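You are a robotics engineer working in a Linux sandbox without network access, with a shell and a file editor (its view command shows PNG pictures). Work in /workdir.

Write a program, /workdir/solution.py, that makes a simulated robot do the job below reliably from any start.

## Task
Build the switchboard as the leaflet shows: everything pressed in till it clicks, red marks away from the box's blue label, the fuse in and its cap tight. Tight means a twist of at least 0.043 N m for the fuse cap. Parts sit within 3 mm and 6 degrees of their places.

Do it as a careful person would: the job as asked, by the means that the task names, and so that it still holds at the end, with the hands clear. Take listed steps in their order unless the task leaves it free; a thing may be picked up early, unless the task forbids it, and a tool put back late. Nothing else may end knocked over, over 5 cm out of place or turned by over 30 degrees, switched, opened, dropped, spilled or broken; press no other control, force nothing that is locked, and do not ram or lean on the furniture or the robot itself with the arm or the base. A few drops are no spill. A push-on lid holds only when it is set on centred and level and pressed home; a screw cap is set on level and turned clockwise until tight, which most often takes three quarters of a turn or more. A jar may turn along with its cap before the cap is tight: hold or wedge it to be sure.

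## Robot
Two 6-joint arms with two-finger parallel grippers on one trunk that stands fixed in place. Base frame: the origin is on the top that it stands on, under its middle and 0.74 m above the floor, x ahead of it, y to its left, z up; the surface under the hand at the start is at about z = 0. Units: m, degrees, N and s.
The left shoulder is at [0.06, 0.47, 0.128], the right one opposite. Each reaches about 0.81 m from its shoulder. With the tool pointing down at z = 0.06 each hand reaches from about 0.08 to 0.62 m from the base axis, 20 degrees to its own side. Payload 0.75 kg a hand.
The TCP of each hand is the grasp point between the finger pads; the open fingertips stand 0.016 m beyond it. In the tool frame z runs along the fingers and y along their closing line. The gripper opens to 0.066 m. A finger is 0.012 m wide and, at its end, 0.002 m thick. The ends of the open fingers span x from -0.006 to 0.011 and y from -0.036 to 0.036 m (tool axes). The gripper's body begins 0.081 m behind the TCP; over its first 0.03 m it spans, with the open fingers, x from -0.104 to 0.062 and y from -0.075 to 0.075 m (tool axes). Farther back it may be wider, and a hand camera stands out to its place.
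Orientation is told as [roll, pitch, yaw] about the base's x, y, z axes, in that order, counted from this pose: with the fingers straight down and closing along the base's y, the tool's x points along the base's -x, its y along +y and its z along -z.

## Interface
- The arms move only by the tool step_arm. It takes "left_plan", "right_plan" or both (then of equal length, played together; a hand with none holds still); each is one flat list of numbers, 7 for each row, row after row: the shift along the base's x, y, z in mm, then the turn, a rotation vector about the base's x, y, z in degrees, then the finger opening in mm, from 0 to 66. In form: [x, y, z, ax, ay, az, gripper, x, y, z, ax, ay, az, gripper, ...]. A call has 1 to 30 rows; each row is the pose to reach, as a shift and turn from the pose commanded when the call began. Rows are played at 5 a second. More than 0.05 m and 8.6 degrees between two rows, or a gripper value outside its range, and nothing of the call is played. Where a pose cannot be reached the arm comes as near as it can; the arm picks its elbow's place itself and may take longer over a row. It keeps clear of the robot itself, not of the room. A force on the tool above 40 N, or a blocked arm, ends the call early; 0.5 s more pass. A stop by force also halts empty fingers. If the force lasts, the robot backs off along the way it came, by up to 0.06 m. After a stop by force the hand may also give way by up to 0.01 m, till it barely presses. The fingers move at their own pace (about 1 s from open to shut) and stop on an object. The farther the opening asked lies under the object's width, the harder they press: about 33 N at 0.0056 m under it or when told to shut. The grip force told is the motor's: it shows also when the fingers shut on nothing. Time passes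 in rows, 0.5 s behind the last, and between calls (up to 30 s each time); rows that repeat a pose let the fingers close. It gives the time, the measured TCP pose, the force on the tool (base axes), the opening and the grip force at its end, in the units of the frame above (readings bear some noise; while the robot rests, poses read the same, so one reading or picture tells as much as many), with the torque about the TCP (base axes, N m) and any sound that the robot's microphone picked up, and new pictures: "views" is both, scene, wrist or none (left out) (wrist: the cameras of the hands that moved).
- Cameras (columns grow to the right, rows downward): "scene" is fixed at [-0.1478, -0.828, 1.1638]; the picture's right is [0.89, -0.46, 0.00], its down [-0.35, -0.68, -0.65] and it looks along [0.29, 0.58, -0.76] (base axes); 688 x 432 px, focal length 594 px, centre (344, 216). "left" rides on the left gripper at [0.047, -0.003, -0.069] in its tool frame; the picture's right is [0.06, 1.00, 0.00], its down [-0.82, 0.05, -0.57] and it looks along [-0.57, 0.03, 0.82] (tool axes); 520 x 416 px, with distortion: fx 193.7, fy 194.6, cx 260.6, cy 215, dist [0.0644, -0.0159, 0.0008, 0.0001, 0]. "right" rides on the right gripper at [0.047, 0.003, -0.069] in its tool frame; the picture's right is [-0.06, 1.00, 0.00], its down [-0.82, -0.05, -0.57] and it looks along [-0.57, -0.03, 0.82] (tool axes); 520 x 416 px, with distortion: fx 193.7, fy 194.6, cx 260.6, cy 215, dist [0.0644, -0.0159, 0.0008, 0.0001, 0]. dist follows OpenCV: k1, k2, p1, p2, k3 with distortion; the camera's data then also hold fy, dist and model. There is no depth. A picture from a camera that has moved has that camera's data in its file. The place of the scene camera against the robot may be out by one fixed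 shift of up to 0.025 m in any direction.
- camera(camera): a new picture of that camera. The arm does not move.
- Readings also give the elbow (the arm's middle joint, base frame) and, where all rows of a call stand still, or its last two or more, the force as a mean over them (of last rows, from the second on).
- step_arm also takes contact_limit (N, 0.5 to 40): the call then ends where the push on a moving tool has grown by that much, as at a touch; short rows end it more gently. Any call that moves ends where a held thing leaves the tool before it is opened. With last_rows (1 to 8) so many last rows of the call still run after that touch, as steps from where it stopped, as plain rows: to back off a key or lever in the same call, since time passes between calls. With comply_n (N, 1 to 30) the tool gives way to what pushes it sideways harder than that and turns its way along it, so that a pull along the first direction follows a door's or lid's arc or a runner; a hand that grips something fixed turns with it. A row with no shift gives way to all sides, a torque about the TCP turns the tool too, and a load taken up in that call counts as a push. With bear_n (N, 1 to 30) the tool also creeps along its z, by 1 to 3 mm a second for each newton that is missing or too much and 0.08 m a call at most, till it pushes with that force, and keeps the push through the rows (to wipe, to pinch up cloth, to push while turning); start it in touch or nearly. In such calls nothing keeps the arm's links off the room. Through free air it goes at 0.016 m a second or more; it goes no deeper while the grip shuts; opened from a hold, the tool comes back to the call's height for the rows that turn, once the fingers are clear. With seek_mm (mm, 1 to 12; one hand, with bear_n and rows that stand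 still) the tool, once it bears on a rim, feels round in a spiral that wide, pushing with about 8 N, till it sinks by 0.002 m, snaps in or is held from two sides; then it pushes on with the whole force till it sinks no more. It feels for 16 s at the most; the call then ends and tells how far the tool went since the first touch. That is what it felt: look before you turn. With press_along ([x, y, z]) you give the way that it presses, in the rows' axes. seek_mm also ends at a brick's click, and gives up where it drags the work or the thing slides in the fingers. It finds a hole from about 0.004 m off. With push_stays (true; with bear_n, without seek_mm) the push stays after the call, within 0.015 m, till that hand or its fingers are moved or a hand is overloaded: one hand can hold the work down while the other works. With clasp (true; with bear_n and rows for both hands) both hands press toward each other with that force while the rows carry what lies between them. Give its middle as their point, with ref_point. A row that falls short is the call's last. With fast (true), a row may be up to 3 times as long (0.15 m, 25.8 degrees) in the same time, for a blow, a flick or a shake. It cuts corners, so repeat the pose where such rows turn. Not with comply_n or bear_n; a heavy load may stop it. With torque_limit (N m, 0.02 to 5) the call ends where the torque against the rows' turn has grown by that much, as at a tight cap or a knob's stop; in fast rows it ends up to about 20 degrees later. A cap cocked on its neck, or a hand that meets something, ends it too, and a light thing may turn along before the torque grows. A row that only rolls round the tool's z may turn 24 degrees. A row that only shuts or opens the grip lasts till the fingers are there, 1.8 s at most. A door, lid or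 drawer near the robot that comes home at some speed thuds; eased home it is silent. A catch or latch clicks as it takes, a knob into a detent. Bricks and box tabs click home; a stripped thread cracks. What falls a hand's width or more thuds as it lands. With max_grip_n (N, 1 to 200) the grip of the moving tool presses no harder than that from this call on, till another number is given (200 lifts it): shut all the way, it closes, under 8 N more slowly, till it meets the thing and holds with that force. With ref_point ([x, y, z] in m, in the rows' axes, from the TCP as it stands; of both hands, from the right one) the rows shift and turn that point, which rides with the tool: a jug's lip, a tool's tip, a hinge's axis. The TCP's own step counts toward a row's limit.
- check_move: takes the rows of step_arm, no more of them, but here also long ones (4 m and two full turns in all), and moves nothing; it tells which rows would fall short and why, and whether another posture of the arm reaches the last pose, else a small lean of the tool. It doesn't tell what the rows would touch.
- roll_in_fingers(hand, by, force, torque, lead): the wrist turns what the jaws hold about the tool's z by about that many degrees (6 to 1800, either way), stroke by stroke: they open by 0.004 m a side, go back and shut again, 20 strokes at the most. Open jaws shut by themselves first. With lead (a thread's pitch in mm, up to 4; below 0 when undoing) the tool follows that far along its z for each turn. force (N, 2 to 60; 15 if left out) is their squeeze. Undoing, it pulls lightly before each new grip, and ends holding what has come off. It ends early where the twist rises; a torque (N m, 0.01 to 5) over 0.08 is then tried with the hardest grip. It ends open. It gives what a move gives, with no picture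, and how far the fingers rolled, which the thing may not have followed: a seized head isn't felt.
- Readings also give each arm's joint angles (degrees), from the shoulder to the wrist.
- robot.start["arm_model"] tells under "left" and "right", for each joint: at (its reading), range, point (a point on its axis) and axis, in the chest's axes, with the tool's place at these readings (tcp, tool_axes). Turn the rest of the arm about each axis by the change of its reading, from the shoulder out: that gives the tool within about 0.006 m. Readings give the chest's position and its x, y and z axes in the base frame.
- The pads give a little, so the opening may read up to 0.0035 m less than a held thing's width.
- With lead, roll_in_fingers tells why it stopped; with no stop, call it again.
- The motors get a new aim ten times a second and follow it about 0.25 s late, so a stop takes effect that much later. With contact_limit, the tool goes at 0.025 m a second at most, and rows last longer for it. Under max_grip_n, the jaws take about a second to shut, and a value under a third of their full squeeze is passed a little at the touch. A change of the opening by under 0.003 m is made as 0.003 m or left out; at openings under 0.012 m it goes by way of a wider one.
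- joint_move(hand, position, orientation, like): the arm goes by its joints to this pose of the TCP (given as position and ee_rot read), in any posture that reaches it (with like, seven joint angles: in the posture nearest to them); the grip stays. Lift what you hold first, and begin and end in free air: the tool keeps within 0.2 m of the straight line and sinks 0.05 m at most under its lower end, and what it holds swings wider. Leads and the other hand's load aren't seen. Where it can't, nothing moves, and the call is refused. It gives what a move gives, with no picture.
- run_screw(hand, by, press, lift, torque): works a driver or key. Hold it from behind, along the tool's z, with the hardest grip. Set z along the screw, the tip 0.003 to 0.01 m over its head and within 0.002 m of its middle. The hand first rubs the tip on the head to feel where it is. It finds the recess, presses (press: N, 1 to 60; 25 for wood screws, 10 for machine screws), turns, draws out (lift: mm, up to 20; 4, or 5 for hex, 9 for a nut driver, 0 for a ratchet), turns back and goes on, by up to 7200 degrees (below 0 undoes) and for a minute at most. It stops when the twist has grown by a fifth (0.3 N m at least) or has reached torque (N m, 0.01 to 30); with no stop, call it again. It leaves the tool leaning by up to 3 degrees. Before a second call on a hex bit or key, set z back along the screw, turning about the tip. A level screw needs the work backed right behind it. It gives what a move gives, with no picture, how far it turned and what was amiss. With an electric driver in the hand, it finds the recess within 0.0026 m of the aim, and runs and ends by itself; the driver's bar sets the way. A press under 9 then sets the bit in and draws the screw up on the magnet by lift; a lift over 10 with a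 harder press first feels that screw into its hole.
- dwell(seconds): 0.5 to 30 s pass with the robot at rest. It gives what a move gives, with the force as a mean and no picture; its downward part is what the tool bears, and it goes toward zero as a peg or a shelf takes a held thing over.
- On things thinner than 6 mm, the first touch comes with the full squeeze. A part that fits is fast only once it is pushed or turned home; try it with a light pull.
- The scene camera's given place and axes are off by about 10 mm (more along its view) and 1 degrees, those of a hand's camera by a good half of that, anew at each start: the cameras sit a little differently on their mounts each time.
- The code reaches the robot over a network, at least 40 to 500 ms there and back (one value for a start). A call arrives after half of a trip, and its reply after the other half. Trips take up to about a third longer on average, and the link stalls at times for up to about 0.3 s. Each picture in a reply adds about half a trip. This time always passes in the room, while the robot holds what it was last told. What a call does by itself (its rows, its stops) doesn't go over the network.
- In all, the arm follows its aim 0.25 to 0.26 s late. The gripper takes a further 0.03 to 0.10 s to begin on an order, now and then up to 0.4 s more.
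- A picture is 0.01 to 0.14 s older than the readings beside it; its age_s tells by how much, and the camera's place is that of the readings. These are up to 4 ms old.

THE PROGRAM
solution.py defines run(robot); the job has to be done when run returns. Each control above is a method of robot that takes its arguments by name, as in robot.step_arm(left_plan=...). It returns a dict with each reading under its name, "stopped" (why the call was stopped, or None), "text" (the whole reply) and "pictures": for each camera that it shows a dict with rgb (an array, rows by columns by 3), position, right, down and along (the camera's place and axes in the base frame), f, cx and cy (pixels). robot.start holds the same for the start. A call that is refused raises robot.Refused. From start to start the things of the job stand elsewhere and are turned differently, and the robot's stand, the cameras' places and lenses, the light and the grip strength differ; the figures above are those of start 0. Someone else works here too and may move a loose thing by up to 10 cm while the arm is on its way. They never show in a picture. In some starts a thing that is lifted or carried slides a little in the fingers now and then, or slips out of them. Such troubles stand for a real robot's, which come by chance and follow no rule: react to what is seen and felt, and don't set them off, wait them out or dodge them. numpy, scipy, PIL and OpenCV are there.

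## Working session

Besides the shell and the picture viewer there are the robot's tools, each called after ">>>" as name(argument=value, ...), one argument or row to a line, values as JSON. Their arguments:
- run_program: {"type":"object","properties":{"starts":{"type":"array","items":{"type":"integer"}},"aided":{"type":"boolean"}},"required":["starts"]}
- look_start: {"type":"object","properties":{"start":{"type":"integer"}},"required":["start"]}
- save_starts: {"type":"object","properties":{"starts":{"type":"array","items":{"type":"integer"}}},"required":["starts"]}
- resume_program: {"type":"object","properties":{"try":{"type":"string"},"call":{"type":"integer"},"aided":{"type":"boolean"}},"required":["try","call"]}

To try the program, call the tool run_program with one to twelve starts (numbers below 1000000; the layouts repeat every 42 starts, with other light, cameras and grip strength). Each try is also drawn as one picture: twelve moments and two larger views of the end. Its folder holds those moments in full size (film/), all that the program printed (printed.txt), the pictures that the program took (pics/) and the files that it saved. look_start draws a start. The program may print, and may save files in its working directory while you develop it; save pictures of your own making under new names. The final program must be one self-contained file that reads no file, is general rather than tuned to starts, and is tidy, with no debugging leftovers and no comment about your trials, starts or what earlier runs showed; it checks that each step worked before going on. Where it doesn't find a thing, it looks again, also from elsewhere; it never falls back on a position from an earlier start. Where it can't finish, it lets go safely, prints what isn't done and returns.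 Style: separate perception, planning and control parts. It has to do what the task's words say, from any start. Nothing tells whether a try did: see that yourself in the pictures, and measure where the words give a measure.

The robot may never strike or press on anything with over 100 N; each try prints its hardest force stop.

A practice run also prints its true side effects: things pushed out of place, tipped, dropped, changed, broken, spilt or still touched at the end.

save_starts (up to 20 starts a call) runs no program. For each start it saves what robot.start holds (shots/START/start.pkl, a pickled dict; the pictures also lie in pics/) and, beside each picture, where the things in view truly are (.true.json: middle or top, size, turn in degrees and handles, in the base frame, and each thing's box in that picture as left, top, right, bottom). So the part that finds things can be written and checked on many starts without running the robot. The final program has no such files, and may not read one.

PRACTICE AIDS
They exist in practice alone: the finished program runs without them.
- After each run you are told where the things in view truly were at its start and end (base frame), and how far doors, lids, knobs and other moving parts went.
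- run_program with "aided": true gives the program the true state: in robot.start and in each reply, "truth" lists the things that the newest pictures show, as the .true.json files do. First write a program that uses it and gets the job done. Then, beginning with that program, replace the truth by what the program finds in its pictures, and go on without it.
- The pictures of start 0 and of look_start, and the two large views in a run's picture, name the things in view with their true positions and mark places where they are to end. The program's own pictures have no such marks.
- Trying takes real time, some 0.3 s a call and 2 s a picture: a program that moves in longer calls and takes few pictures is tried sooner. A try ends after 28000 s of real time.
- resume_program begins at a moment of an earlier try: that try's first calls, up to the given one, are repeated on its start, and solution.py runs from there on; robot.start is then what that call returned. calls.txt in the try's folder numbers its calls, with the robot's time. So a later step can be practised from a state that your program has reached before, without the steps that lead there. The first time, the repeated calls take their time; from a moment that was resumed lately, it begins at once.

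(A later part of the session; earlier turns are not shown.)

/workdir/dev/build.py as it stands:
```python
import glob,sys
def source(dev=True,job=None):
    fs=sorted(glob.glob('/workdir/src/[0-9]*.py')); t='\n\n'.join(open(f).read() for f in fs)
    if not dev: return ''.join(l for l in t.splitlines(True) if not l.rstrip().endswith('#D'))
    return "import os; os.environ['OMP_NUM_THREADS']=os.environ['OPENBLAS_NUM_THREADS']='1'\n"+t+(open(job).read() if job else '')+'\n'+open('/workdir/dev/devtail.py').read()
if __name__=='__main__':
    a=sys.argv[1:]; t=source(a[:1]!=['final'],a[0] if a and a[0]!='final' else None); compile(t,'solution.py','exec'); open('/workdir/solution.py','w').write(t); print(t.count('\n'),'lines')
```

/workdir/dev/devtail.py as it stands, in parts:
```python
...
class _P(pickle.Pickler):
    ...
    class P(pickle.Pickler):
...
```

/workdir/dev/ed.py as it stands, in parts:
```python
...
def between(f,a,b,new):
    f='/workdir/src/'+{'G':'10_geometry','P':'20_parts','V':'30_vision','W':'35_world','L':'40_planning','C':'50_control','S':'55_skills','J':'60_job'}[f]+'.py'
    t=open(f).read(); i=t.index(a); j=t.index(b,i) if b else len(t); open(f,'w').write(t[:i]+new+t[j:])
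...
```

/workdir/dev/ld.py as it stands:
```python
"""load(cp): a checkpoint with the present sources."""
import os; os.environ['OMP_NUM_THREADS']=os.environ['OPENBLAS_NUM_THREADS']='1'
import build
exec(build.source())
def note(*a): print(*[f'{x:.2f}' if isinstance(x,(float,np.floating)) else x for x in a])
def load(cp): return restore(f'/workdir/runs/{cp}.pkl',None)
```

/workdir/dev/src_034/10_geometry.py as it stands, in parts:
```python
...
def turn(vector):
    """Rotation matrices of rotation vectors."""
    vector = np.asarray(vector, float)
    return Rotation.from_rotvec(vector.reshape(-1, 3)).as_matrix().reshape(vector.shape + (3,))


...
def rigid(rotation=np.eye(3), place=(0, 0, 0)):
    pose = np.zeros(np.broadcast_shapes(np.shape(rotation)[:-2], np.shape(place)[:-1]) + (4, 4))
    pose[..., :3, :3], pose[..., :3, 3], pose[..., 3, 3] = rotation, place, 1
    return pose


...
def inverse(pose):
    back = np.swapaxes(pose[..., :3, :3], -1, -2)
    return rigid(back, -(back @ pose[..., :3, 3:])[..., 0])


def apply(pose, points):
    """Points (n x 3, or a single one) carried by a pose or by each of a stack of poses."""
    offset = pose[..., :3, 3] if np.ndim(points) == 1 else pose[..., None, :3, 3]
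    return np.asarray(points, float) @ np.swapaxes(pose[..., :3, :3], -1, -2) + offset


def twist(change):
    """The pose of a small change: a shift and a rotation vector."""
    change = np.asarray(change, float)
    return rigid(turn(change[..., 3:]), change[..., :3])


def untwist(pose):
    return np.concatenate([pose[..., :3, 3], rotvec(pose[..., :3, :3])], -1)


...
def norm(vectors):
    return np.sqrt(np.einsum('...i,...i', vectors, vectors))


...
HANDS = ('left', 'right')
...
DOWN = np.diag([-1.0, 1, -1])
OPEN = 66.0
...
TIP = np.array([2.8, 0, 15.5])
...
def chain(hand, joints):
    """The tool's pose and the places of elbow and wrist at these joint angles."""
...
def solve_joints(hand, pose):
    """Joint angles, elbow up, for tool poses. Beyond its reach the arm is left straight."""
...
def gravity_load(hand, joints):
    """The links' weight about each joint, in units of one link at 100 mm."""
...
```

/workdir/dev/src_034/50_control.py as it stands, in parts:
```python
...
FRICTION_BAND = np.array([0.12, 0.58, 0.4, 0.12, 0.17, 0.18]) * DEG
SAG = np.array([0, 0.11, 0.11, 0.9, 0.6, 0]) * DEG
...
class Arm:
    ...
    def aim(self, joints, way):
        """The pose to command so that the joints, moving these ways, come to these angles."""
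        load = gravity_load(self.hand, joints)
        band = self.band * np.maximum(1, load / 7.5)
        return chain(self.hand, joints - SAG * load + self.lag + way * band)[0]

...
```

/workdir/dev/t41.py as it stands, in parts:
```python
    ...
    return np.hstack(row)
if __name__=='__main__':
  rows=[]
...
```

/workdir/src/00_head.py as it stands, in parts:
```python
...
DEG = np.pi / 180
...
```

View /workdir/dev/m1.png

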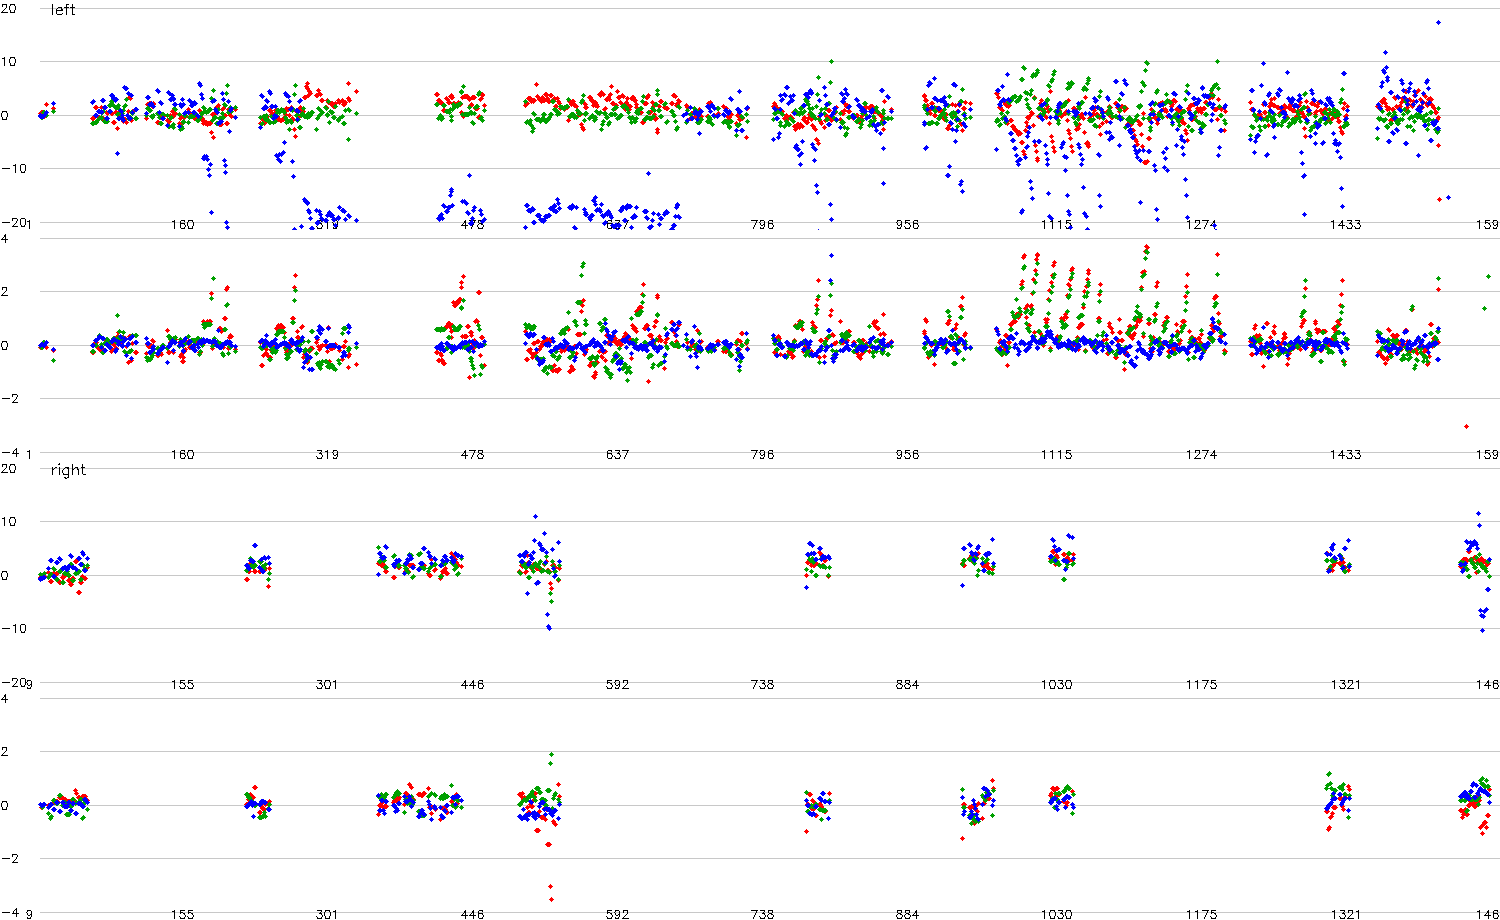

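```bash
cd /workdir/dev; cat > t56.py <<'E'
from ld import *
import sys,pickle,glob
def rd(r,h): return rigid(Rotation.from_euler('xyz',r[h+'_ee_rot'],degrees=True).as_matrix()@DOWN,1000*np.array(r[h+'_position']))
D=[]
for f in sorted(glob.glob('/workdir/runs/039_*/log.pkl')):
    L=pickle.load(open(f,'rb'))
    for h in HANDS:
        q=solve_joints(h,rd(L[0][2],h)); C=chain(h,q-SAG*gravity_load(h,q))[0]; o=[]; hist=[]
        for n,(name,k,r) in enumerate(L[1:],1):
            if name!='step_arm' or h+'_plan' not in k: continue
            rows=np.reshape(k[h+'_plan'],(-1,7)); P=rigid(turn(rows[:,3:6]*DEG)@C[:3,:3],C[:3,3]+rows[:,:3]); hist=(hist+list(P))[-4:]; C=P[-1]
            q=solve_joints(h,rd(r,h))
            if r['stopped'] or 'out of reach' in r['text']:
                C=chain(h,q-SAG*gravity_load(h,q))[0]; o.append((n,None,None,None)); hist=[]
            elif len(hist)==4 and np.allclose(hist[0],hist[1],atol=1e-6) and np.allclose(hist[1],hist[2],atol=1e-6) and not np.allclose(hist[2],hist[3],atol=1e-6):
                d=solve_joints(h,hist[2])-solve_joints(h,hist[3])
                o.append((n,hist[2],np.sign(d)*(np.abs(d)>0.05*DEG),q))
        D.append((f,h,o))
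pickle.dump(D,open('follows.pkl','wb')); print(sum(len(d[2]) for d in D))
E
python t56.py; cat > t57.py <<'E'
from ld import *
import sys,pickle
D=pickle.load(open('follows.pkl','rb'))
def off(C,x): return rigid(turn(x[...,3:6])@C[:3,:3],C[:3,3]+x[...,:3])
PRE=[]
for f,h,o in D:
    s=[]
    for n,C,way,q in o:
        if C is None: s.append(None); continue
        load=gravity_load(h,q); q0=solve_joints(h,C)
        if np.abs(q0-q).max()>20*DEG: continue
        J=((solve_joints(h,off(C,1e-4*np.eye(6)))-q0)/1e-4).T
        T=((apply(chain(h,q+1e-6*np.eye(6))[0],TIP)-apply(chain(h,q)[0],TIP))/1e-6).T
        s.append((n,q0-q,J,load,way,T))
    PRE.append(s)
def report(name,E):
    E=np.array(E); a=norm(E[:,:3]); print(f'{name:28s}',np.percentile(a,[50,75,90,97,99]).round(2),'xy',np.percentile(norm(E[:,:2]),[50,90,99]).round(2),'z',np.percentile(np.abs(E[:,2]),[50,90,99]).round(2))
def old():
    E=[]
    for s in PRE:
        lag=np.zeros(6); band=FRICTION_BAND.copy()
        for e in s:
            if e is None: lag*=0; continue
            n,d,J,load,way,T=e
            short=(d-(-SAG*load+lag+way*band*np.maximum(1,load/7.5)))*np.abs(way); E.append(T@short)
            short=short.clip(-1.5*DEG,1.5*DEG); lag+=0.3*short; band=np.clip(band+0.1*short*way*(0.3,1,1,0,0,0),0.7*FRICTION_BAND,1.5*FRICTION_BAND)
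    report('old',E)
def kal(name,lag0=0.2,lagq=0.02,band0=0.3,bandq=0.01,sag0=0.2,R=(0.06,0.15,0.15,0.1,0.15,0.1),offq=0.02,out=False):
    E=[];F=[]; R=np.array(R)*DEG
    for s in PRE:
        x=np.r_[np.zeros(12),FRICTION_BAND,SAG]; P=np.diag(np.r_[[4]*3,[DEG]*3,[lag0*DEG]*6,band0*FRICTION_BAND,sag0*SAG]**2)
        for e in s:
            if e is None: x[:6]=0; P[:6]=P[:,:6]=0; P[:6,:6]=np.diag(np.r_[[6]*3,[2*DEG]*3]**2); continue
            n,d,J,load,way,T=e
            P+=np.diag(np.r_[[offq]*3,[0]*3,[lagq*DEG]*6,bandq*FRICTION_BAND,0*SAG]**2)
            H=np.c_[-J,np.eye(6),np.diag(way*np.maximum(1,load/7.5)),-np.diag(load)]*np.abs(way)[:,None]
            y=d*np.abs(way)-H@x; E.append(T@y); S=H@P@H.T+np.diag(R**2); m=y@np.linalg.solve(S,y)
            S=H@P@H.T+np.diag(R**2)*max(1,m/12); K=P@H.T@np.linalg.inv(S); x=x+K@y; P=P-K@H@P
        F.append(x)
    report(name,E)
    if out: F=np.array(F); print((F.mean(0)[6:]/DEG).reshape(3,6).round(2),(F.std(0)[6:]/DEG).reshape(3,6).round(2),sep='\n')
if __name__=='__main__':
    old(); kal('full',out=True); kal('no sag',sag0=0); kal('no sag, no lag',sag0=0,lag0=0,lagq=0); kal('no lag',lag0=0,lagq=0); kal('lagq .05',lagq=.05); kal('offq .3',offq=.3); kal('offq .3 nolag',offq=.3,lag0=0,lagq=0); kal('bandq .04',bandq=.04)
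E
python t57.py
```

```text
4079
old                          [1.63 2.46 3.58 5.07 7.1 ] xy [1.05 2.39 4.28] z [0.89 2.75 6.41]
full                         [1.53 2.31 3.26 4.98 7.41] xy [1.   2.26 3.84] z [0.84 2.57 7.05]
[[ 0.    0.08 -0.12  0.03  0.02 -0.02]
 [ 0.14  0.64  0.38  0.13  0.18  0.17]
 [ 0.    0.12  0.1   0.57  0.43  0.  ]]
[[0.1  0.1  0.17 0.14 0.26 0.23]
 [0.03 0.04 0.04 0.02 0.03 0.03]
 [0.   0.01 0.01 0.21 0.13 0.  ]]
no sag                       [1.54 2.31 3.22 4.94 7.54] xy [1.01 2.25 3.86] z [0.83 2.55 6.87]
no sag, no lag               [1.62 2.36 3.36 5.14 7.68] xy [1.06 2.26 4.12] z [0.87 2.67 7.22]
no lag                       [1.55 2.26 3.27 4.98 7.72] xy [1.03 2.22 4.1 ] z [0.84 2.57 7.29]
lagq .05                     [1.55 2.34 3.39 5.11 7.02] xy [1.01 2.31 3.82] z [0.84 2.7  6.64]
offq .3                      [1.62 2.37 3.36 5.11 7.36] xy [1.04 2.3  3.95] z [0.87 2.68 6.63]
offq .3 nolag                [1.71 2.48 3.55 5.18 7.98] xy [1.13 2.43 4.23] z [0.93 2.83 7.34]
bandq .04                    [1.53 2.3  3.28 4.74 7.13] xy [1.   2.29 3.83] z [0.82 2.55 6.86]
```

```bash
cd /workdir/dev; cat > t58.py <<'E'
from t57 import *
def cart(g,gr,bg=0.1,band0=FRICTION_BAND,sag=SAG,lagg=0,leak=1):
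    E=[];A=[]
    for s in PRE:
        x=np.zeros(6); band=band0.copy(); k=1; lag=np.zeros(6)
        for e in s:
            if e is None: x*=0; k=0; continue
            n,d,J,load,way,T=e
            short=(d+J@x-(-sag*load+lag+way*band*np.maximum(1,load/7.5)))*np.abs(way); E.append(T@short); k+=1
            dx=np.linalg.solve(J,short); A.append(norm(dx[3:])/DEG)
            x-=dx*np.r_[[max(g,1/k)]*3,[max(gr,1/k)]*3]; short=short.clip(-.5*DEG,.5*DEG); lag=leak*lag+lagg*short
            band=np.clip(band+bg*short*way*(0.3,1,1,0,0,0),0.7*band0,1.5*band0)
    report(f'cart {g} {gr} {bg} {lagg} rot {np.percentile(A,90):.2f}',E)
for g in (.05,.1,.2,.3): cart(g,g)
cart(.1,.1,.05); cart(.1,.1,0.2)
B=np.array([.14,.64,.38,.13,.18,.17])*DEG; S=np.array([0,.12,.1,.57,.43,0])*DEG
cart(.1,.1,.1,B,S); cart(.2,.2,.1,B,S); cart(.05,.05,.1,B,S,.2,.8);cart(.1,.1,.1,B,S,.15,.8)
E
python t58.py
```

```text
cart 0.05 0.05 0.1 0 rot 0.56 [1.53 2.23 3.1  4.65 6.8 ] xy [0.99 2.12 3.61] z [0.85 2.51 6.24]
cart 0.1 0.1 0.1 0 rot 0.55  [1.51 2.18 3.1  4.62 6.59] xy [0.96 2.07 3.5 ] z [0.84 2.48 6.11]
cart 0.2 0.2 0.1 0 rot 0.54  [1.5  2.19 3.1  4.58 6.41] xy [0.95 2.06 3.4 ] z [0.84 2.52 6.05]
cart 0.3 0.3 0.1 0 rot 0.54  [1.5  2.2  3.14 4.64 6.47] xy [0.95 2.04 3.38] z [0.85 2.59 6.1 ]
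cart 0.1 0.1 0.05 0 rot 0.55 [1.48 2.18 3.03 4.65 6.7 ] xy [0.95 2.05 3.48] z [0.83 2.46 6.17]
cart 0.1 0.1 0.2 0 rot 0.56  [1.54 2.27 3.2  4.7  6.6 ] xy [0.99 2.13 3.45] z [0.88 2.58 6.37]
cart 0.1 0.1 0.1 0 rot 0.54  [1.47 2.18 3.02 4.61 6.66] xy [0.96 2.06 3.43] z [0.81 2.45 6.22]
cart 0.2 0.2 0.1 0 rot 0.53  [1.46 2.17 3.06 4.54 6.47] xy [0.95 2.03 3.38] z [0.82 2.46 6.12]
cart 0.05 0.05 0.1 0.2 rot 0.52 [1.46 2.16 3.02 4.48 6.34] xy [0.94 2.06 3.26] z [0.8  2.44 6.  ]
cart 0.1 0.1 0.1 0.15 rot 0.52 [1.45 2.16 3.01 4.52 6.33] xy [0.93 2.04 3.23] z [0.81 2.43 6.  ]
```

```bash
cd /workdir; grep -n "lag\b\|adrift" src/*.py | grep -v "^src/50" ; dev/e <<'E'
sub(C,"np.array([0.12, 0.58, 0.4, 0.12, 0.17, 0.18])","np.array([0.13, 0.62, 0.39, 0.13, 0.18, 0.17])")
sub(C,"np.array([0, 0.11, 0.11, 0.9, 0.6, 0])","np.array([0, 0.115, 0.105, 0.6, 0.45, 0])")
sub(C,"""        self.jaws, self.lag, self.band = OPEN, np.zeros(6), FRICTION_BAND.copy()
        self.command, self.adrift = self.aim(self.joints, 0), False
""","""        self.jaws, self.band = OPEN, FRICTION_BAND.copy()
        self.command, self.moves = self.aim(self.joints, 0), 0
""")
sub(C,"joints - SAG * load + self.lag + way * band","joints - SAG * load + way * band")
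sub(C,"self.command, self.adrift = self.aim(self.joints, 0), True","self.command, self.moves = self.aim(self.joints, 0), 0")
between(C,"        if self.adrift:\n","        self.band = np.clip(","""        self.moves += 1
        gain = max(1 / self.moves, 0.25)
        short = np.clip(path[-1] - self.joints, -6 * DEG * gain, 6 * DEG * gain) * np.abs(ways[-1])
        meant, reached = chain(self.hand, np.array([path[-1], path[-1] - short]))[0]
        self.command = self.command @ twist(gain * untwist(inverse(meant) @ reached))
""")
sub(C,"self.band + 0.1 * short","self.band + 0.07 * short")
sub(C,"What they fall short by teaches their lag or, after a stop, where the robot's command stands.","What they fall short by teaches their friction, and where the robot's own command stands.")
E
sed -n '/def follow/,/def press/p' src/50_control.py; for s in 221 232; do grep -v "route\|check " runs/039_start$s/notes.txt | grep -B5 -A3 "TROUBLE the knob\|refind" | cut -c1-170; done
```

```text
    def follow(self, path, **options):
        """Takes the joints along a path of angles, and leaves them at rest in the middle of their friction.

        What they fall short by teaches their friction, and where the robot's own command stands.
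        """
        path, before = np.array(path), self.joints
        steps = np.diff(np.vstack([before, path]), axis=0)
        ways = np.sign(steps) * (np.abs(steps) > 0.03 * DEG / len(path))
        poses = list(self.aim(path, ways))
        if not self.play(poses + [poses[-1]] * 2 + [self.aim(path[-1], 0)], **options):
            return False
        self.moves += 1
        gain = max(1 / self.moves, 0.25)
        short = np.clip(path[-1] - self.joints, -6 * DEG * gain, 6 * DEG * gain) * np.abs(ways[-1])
        meant, reached = chain(self.hand, np.array([path[-1], path[-1] - short]))[0]
        self.command = self.command @ twist(gain * untwist(inverse(meant) @ reached))
        self.band = np.clip(self.band + 0.07 * short * ways[-1] * (0.3, 1, 1, 0, 0, 0),
                            0.7 * FRICTION_BAND, 1.5 * FRICTION_BAND)
        return True

    def press(self, joints, way, force=np.zeros(3)):
[705 p155]    measure socket False score 0.06 len 191 in 0.83 shown 0.57 d [-0.   -0.13 -0.13  0.12 -0.03  0.23]
[705 p155]    measure socket False score 0.00 len 81 in 0.90 shown 0.38 d [-0.1  -0.04  0.05  0.02 -0.08 -0.02]
[705 p155]    measure switch False score 0.00 len 187 in 0.82 shown 0.88 d [ 0.    0.   -0.01 -0.    0.   -0.  ]
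[705 p155]    measure bell push False score 0.17 len 424 in 0.42 shown 1.00 d [-1.2   1.16  1.22 -0.72 -0.86 -0.38]
[705 p155]    measure switch False score 0.06 len 105 in 0.88 shown 0.93 d [ 0.27  0.03 -0.01 -0.05  0.21 -0.16]
[713 p156]   refind 0.98 [-0.   -0.   -0.04 -0.03  0.03  0.08]
[713 p156] TROUBLE the box had moved
[721 p157]    borne 5.49 [-0.5  0.3  4.3]
[723 p157]    bear 10 [ 1.2  0.8 12.5] [-0.08  0.82 -1.51]
--
[801 p172]   SEATED frame 1 frame True [-0.15  0.02  0.18  0.22 -0.09 -0.1 ]
[801 p172] CHECKPOINT 3 call 801
[801 p172]   plan knob 6.00 [('l', 0, 0, 0.0), ('l', 1, 0, 0.0)] 2 2
[803 p173]    measure knob False score 0.35 len 146 in 0.91 shown 1.00 d [ 0.48 -0.24 -0.01  0.06  0.25 -0.58]
[803 p173]   take knob 16 False [-0.   -0.01 -0.   -0.    0.    0.  ]
[803 p173] TROUBLE the knob is not clearly seen
[804 p173]   plan knob 6.00 [('l', 0, 0, 0.0), ('l', 1, 0, 0.0)] 2 4
[806 p174]   take knob 16 True [ 0.11  0.1  -0.05 -0.02  0.   -0.18]
[808 p175]   take knob 0 True [ 0.12  0.11 -0.06 -0.04 -0.03 -0.21]
[738 p170]   SEATED frame 1 frame True [ 0.09 -0.07  0.31  0.21  0.   -0.02]
[738 p170] CHECKPOINT 3 call 738
[738 p170]   plan knob 6.62 [('l', 0, 6, 0.3), ('l', 1, 7, 0.3)] 2 2
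[740 p171]    measure knob False score 0.38 len 147 in 0.89 shown 1.00 d [-0.63 -0.71 -0.84  0.56 -0.52  0.42]
[740 p171]   take knob 16 False [ 0.01 -0.01  0.01  0.   -0.   -0.  ]
[740 p171] TROUBLE the knob is not clearly seen
[741 p171]   plan knob 7.05 [('l', 0, 6, 0.7), ('l', 1, 7, 0.3)] 2 4
[744 p172]   take knob 16 True [-0.03 -0.01  0.01 -0.01 -0.    0.  ]
[746 p173]   take knob 0 True [-0.04 -0.01  0.01 -0.04  0.03  0.01]
```

```bash
cd /workdir; for s in 229 234; do echo == $s; grep -v "route\|check " runs/039_start$s/notes.txt | sed -n '/CHECKPOINT 2 /,/CHECKPOINT 1 /p' | cut -c1-170; done
```

```text
== 229
[870 p192] CHECKPOINT 2 call 870
[870 p192]   plan fuse 6.52 [('r', 0, 7, 0.0), ('r', 1, 7, 0.5)] 2 2
[873 p193]   take fuse 16 True [ 0.53  0.28  0.17 -1.65  1.99 -0.  ]
[875 p194]    measure fuse False score 0.45 len 56 in 0.35 shown 0.85 d [-0.    0.12 -0.05 -0.55 -0.14  0.01]
[875 p194]   take fuse 0 False [ 0.54  0.28  0.18 -1.68  2.12  0.01]
[877 p194]   grip [0.32 0.44 0.28] opening 4.70 6
[879 p195]   held [ 2.32 -0.02  0.56  0.01 -2.44  0.  ]
[879 p195]   plan fuse 0.58 [('r', 1, 9, 0.6)] 1 1
[882 p196]    measure fuse False score 0.35 len 47 in 0.64 shown 0.70 d [-0.13 -0.19  0.05 -0.11  0.12 -0.  ]
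[884 p197]   align [-0.43  1.49  1.23 -0.06  0.03 -0.08] [ 0.14 -0.04 -0.06  0.09  0.01  0.01] True
[896 p197]   insert [0. 0. 0.] [-0.84 -0.38  1.45 -0.09  0.25 -0.14]
[897 p198]    SLID fuse False 0.25 0.89 [-3.74 -3.62  2.83  0.58 -1.15  0.03]
[897 p198]   inserted [-4.59 -3.82  3.75  0.43 -0.78 -0.04]
[904 p198]    borne 21.51 [ 1.2 -0.4  7.3]
[905 p198]   insert [0.   2.16 0.  ] [-3.39 -1.07 21.58 -0.12  0.31 -0.05]
[913 p198]    borne 17.19 [ 0.6 -0.1  9.4]
[914 p198]   insert [-0.   -2.16 -0.  ] [ 0.82  2.48 17.25  0.1   0.44  0.09]
[918 p198]    borne 21.14 [-0.3 -0.4  9.1]
[919 p198]   insert [2.88 0.   0.  ] [-1.89  1.93 21.44 -0.05  0.28  0.  ]
[924 p198]    borne 21.27 [0.3 0.3 8.7]
[925 p198]   insert [-2.88 -0.   -0.  ] [-0.48 -2.83 21.26 -0.11  0.43  0.03]
[928 p199]    SLID fuse False 0.00 0.84 [  3.23   3.82  17.16  20.02 -18.86   0.07]
[928 p199]   align [  3.21   5.69  17.63  20.09 -18.82   0.12] [  3.26   3.8   17.15  19.93 -18.77  -0.12] True
[930 p200]    measure fuse False score 0.20 len 96 in 0.88 shown 0.94 d [-0.26 -0.21  0.82  0.04 -0.34  0.  ]
[930 p200]   align [-1.15  1.19  6.63 -0.45  0.56  0.4 ] [ 0.74  0.08 -0.15  0.03 -0.01  0.4 ] False
[935 p200]    borne 28.36 [ 0.5  0.6 10.6]
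[936 p200]   insert [0. 0. 0.] [-2.16 -0.72 28.59 -0.32  0.58 -0.15]
[937 p200] TROUBLE the fuse did not go into its place
[943 p200]    borne 8.80 [-0.6 -5.  14.9]
[946 p200] TROUBLE no way was found to move the fuse
[946 p200]   SEARCH fuse [118.72 -85.31   0.  ] [[515.0, 65.0, 15.0], [132.0, 100.0, 14.0], [332.0, 416.0, 19.0], [347.0, -32.0, 12.0], [152.0, -261.0, 12.0], [60.0, 220.
[952 p201]   adopt? fuse True [120. -86.   3.] score 0.98 in 0.95 around 0.94 shown 1.00 0
[953 p201]   plan fuse 27.11 [('l', 0, 44, 5.1), ('l', 1, 44, 12.0)] 22 2
[957 p202]   take fuse 16 True [-0.06 -0.43  0.51  0.04  0.42  0.  ]
[959 p203]   take fuse 0 True [-0.15 -0.21  0.58  0.57  0.63 -0.  ]
[961 p203]   grip [ 0.67  0.11 -0.86] opening 4.70 6
[963 p204]    measure fuse False score 0.46 len 49 in 0.42 shown 0.68 d [ 0.14 -0.25  0.29  0.33  1.66  0.02]
[963 p204]   held [ 0.67  0.   -0.86  0.    0.    0.  ]
[963 p204]   plan fuse 11.97 [('l', 1, 44, 12.0)] 1 1
[969 p206]   align [ 1.7   0.39  2.1  -0.78 -0.6   0.41] [ 0.2  -0.25 -0.08 -0.19 -0.08 -0.07] True
[979 p206]   insert [0. 0. 0.] [ 0.1   0.35 -0.38 -0.19 -0.21  0.07]
[980 p207]    measure fuse False score 0.51 len 23 in 0.57 shown 0.50 d [-0.04  0.04  0.15 -0.32  0.02  0.  ]
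[980 p207]   inserted [ 0.38  0.47 -0.71 -0.11 -0.21  0.03]
[983 p208]   SEATED fuse [-0.04 -0.01 -0.09 -0.01 -0.07  0.  ]
[983 p208] CHECKPOINT 1 call 983
== 234
[775 p179] CHECKPOINT 2 call 775
[775 p179]   plan fuse 6.00 [('r', 0, 0, 0.0), ('r', 1, 0, 0.0)] 2 2
[777 p180]   take fuse 16 True [ 0.14 -0.51  0.17  2.1  -0.08 -0.02]
[779 p181]    measure fuse False score 0.47 len 64 in 0.40 shown 0.83 d [-0.01 -0.19  0.02  0.75 -0.12 -0.01]
[779 p181]   take fuse 0 False [ 0.16 -0.53  0.16  2.03 -0.13  0.06]
[781 p181]   grip [ 0.52 -0.93  0.55] opening 4.70 6
[783 p182]    SLID fuse False 0.74 0.92 [-0.37  0.87  0.31  3.17  0.06  0.03]
[783 p182]   held [-0.51 -0.28 -0.12  0.16  3.21 -0.  ]
[783 p182]   plan fuse 0.06 [('r', 1, 3, 0.1)] 1 1
[788 p184]   align [ 0.41 -0.65  0.62  0.11  0.21 -0.09] [-0.2   0.2   0.23  0.18  0.06 -0.02] True
[800 p184]   insert [0. 0. 0.] [-0.03 -0.24  0.23 -0.07  0.22 -0.16]
[801 p185]    SLID fuse False 0.72 0.89 [ 0.4   7.11  4.73 -6.4   1.45  0.02]
[801 p185]   inserted [ 0.22  6.86  4.58 -6.44  1.61 -0.17]
[807 p185]    borne 23.09 [-0.4 -0.3  8.4]
[808 p185]   insert [0.   2.16 0.  ] [-1.07 -3.   22.69  0.    0.15 -0.  ]
[814 p185]    borne 22.69 [-0.5 -0.8  8.7]
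[815 p185]   insert [-0.   -2.16 -0.  ] [ 0.91  1.51 22.59 -0.    0.05  0.08]
[821 p185]    borne 21.29 [-1.   2.   9.9]
[822 p185]   insert [2.88 0.   0.  ] [-0.85 -2.9  20.88 -0.5   0.24  0.19]
[829 p185]    borne 19.77 [0.9 4.5 8.7]
[830 p185]   insert [-2.88 -0.   -0.  ] [ 0.84 -3.13 19.62 -0.2   0.64  0.21]
[833 p186]   align [-0.69  4.89 -7.1  11.77  0.03 -0.35] [-0.95  3.58 -5.73 11.67  0.18 -0.23] True
[835 p187]    SLID fuse False 0.51 0.91 [-0.02  3.63  3.62 19.02 -0.63  0.36]
[835 p187]   align [-1.08  4.21  2.38 19.07 -0.56 -0.05] [ 0.    3.52  3.18 19.17 -0.61 -0.01] True
[837 p188]   align [-1.15  0.91  1.75 -0.68 -0.32  0.12] [ 0.14  0.86  0.94 -0.67 -0.53  0.07] True
[847 p188]   insert [0. 0. 0.] [ 0.21  0.66 -0.94  0.16  0.05 -0.22]
[848 p189]    SLID fuse False 0.56 1.00 [-0.08 -1.21  1.6   5.28 -0.53  0.02]
[848 p189]   inserted [-0.07 -0.69  0.05  6.5  -0.7  -0.05]
[851 p190]    measure fuse False score 0.39 len 73 in 0.76 shown 0.52 d [-0.06  0.01  1.29 -0.52 -0.3  -0.01]
[857 p192]   SEATED fuse [-0.05 -0.12  0.04  0.19 -0.08 -0.  ]
[857 p192] CHECKPOINT 1 call 857
```

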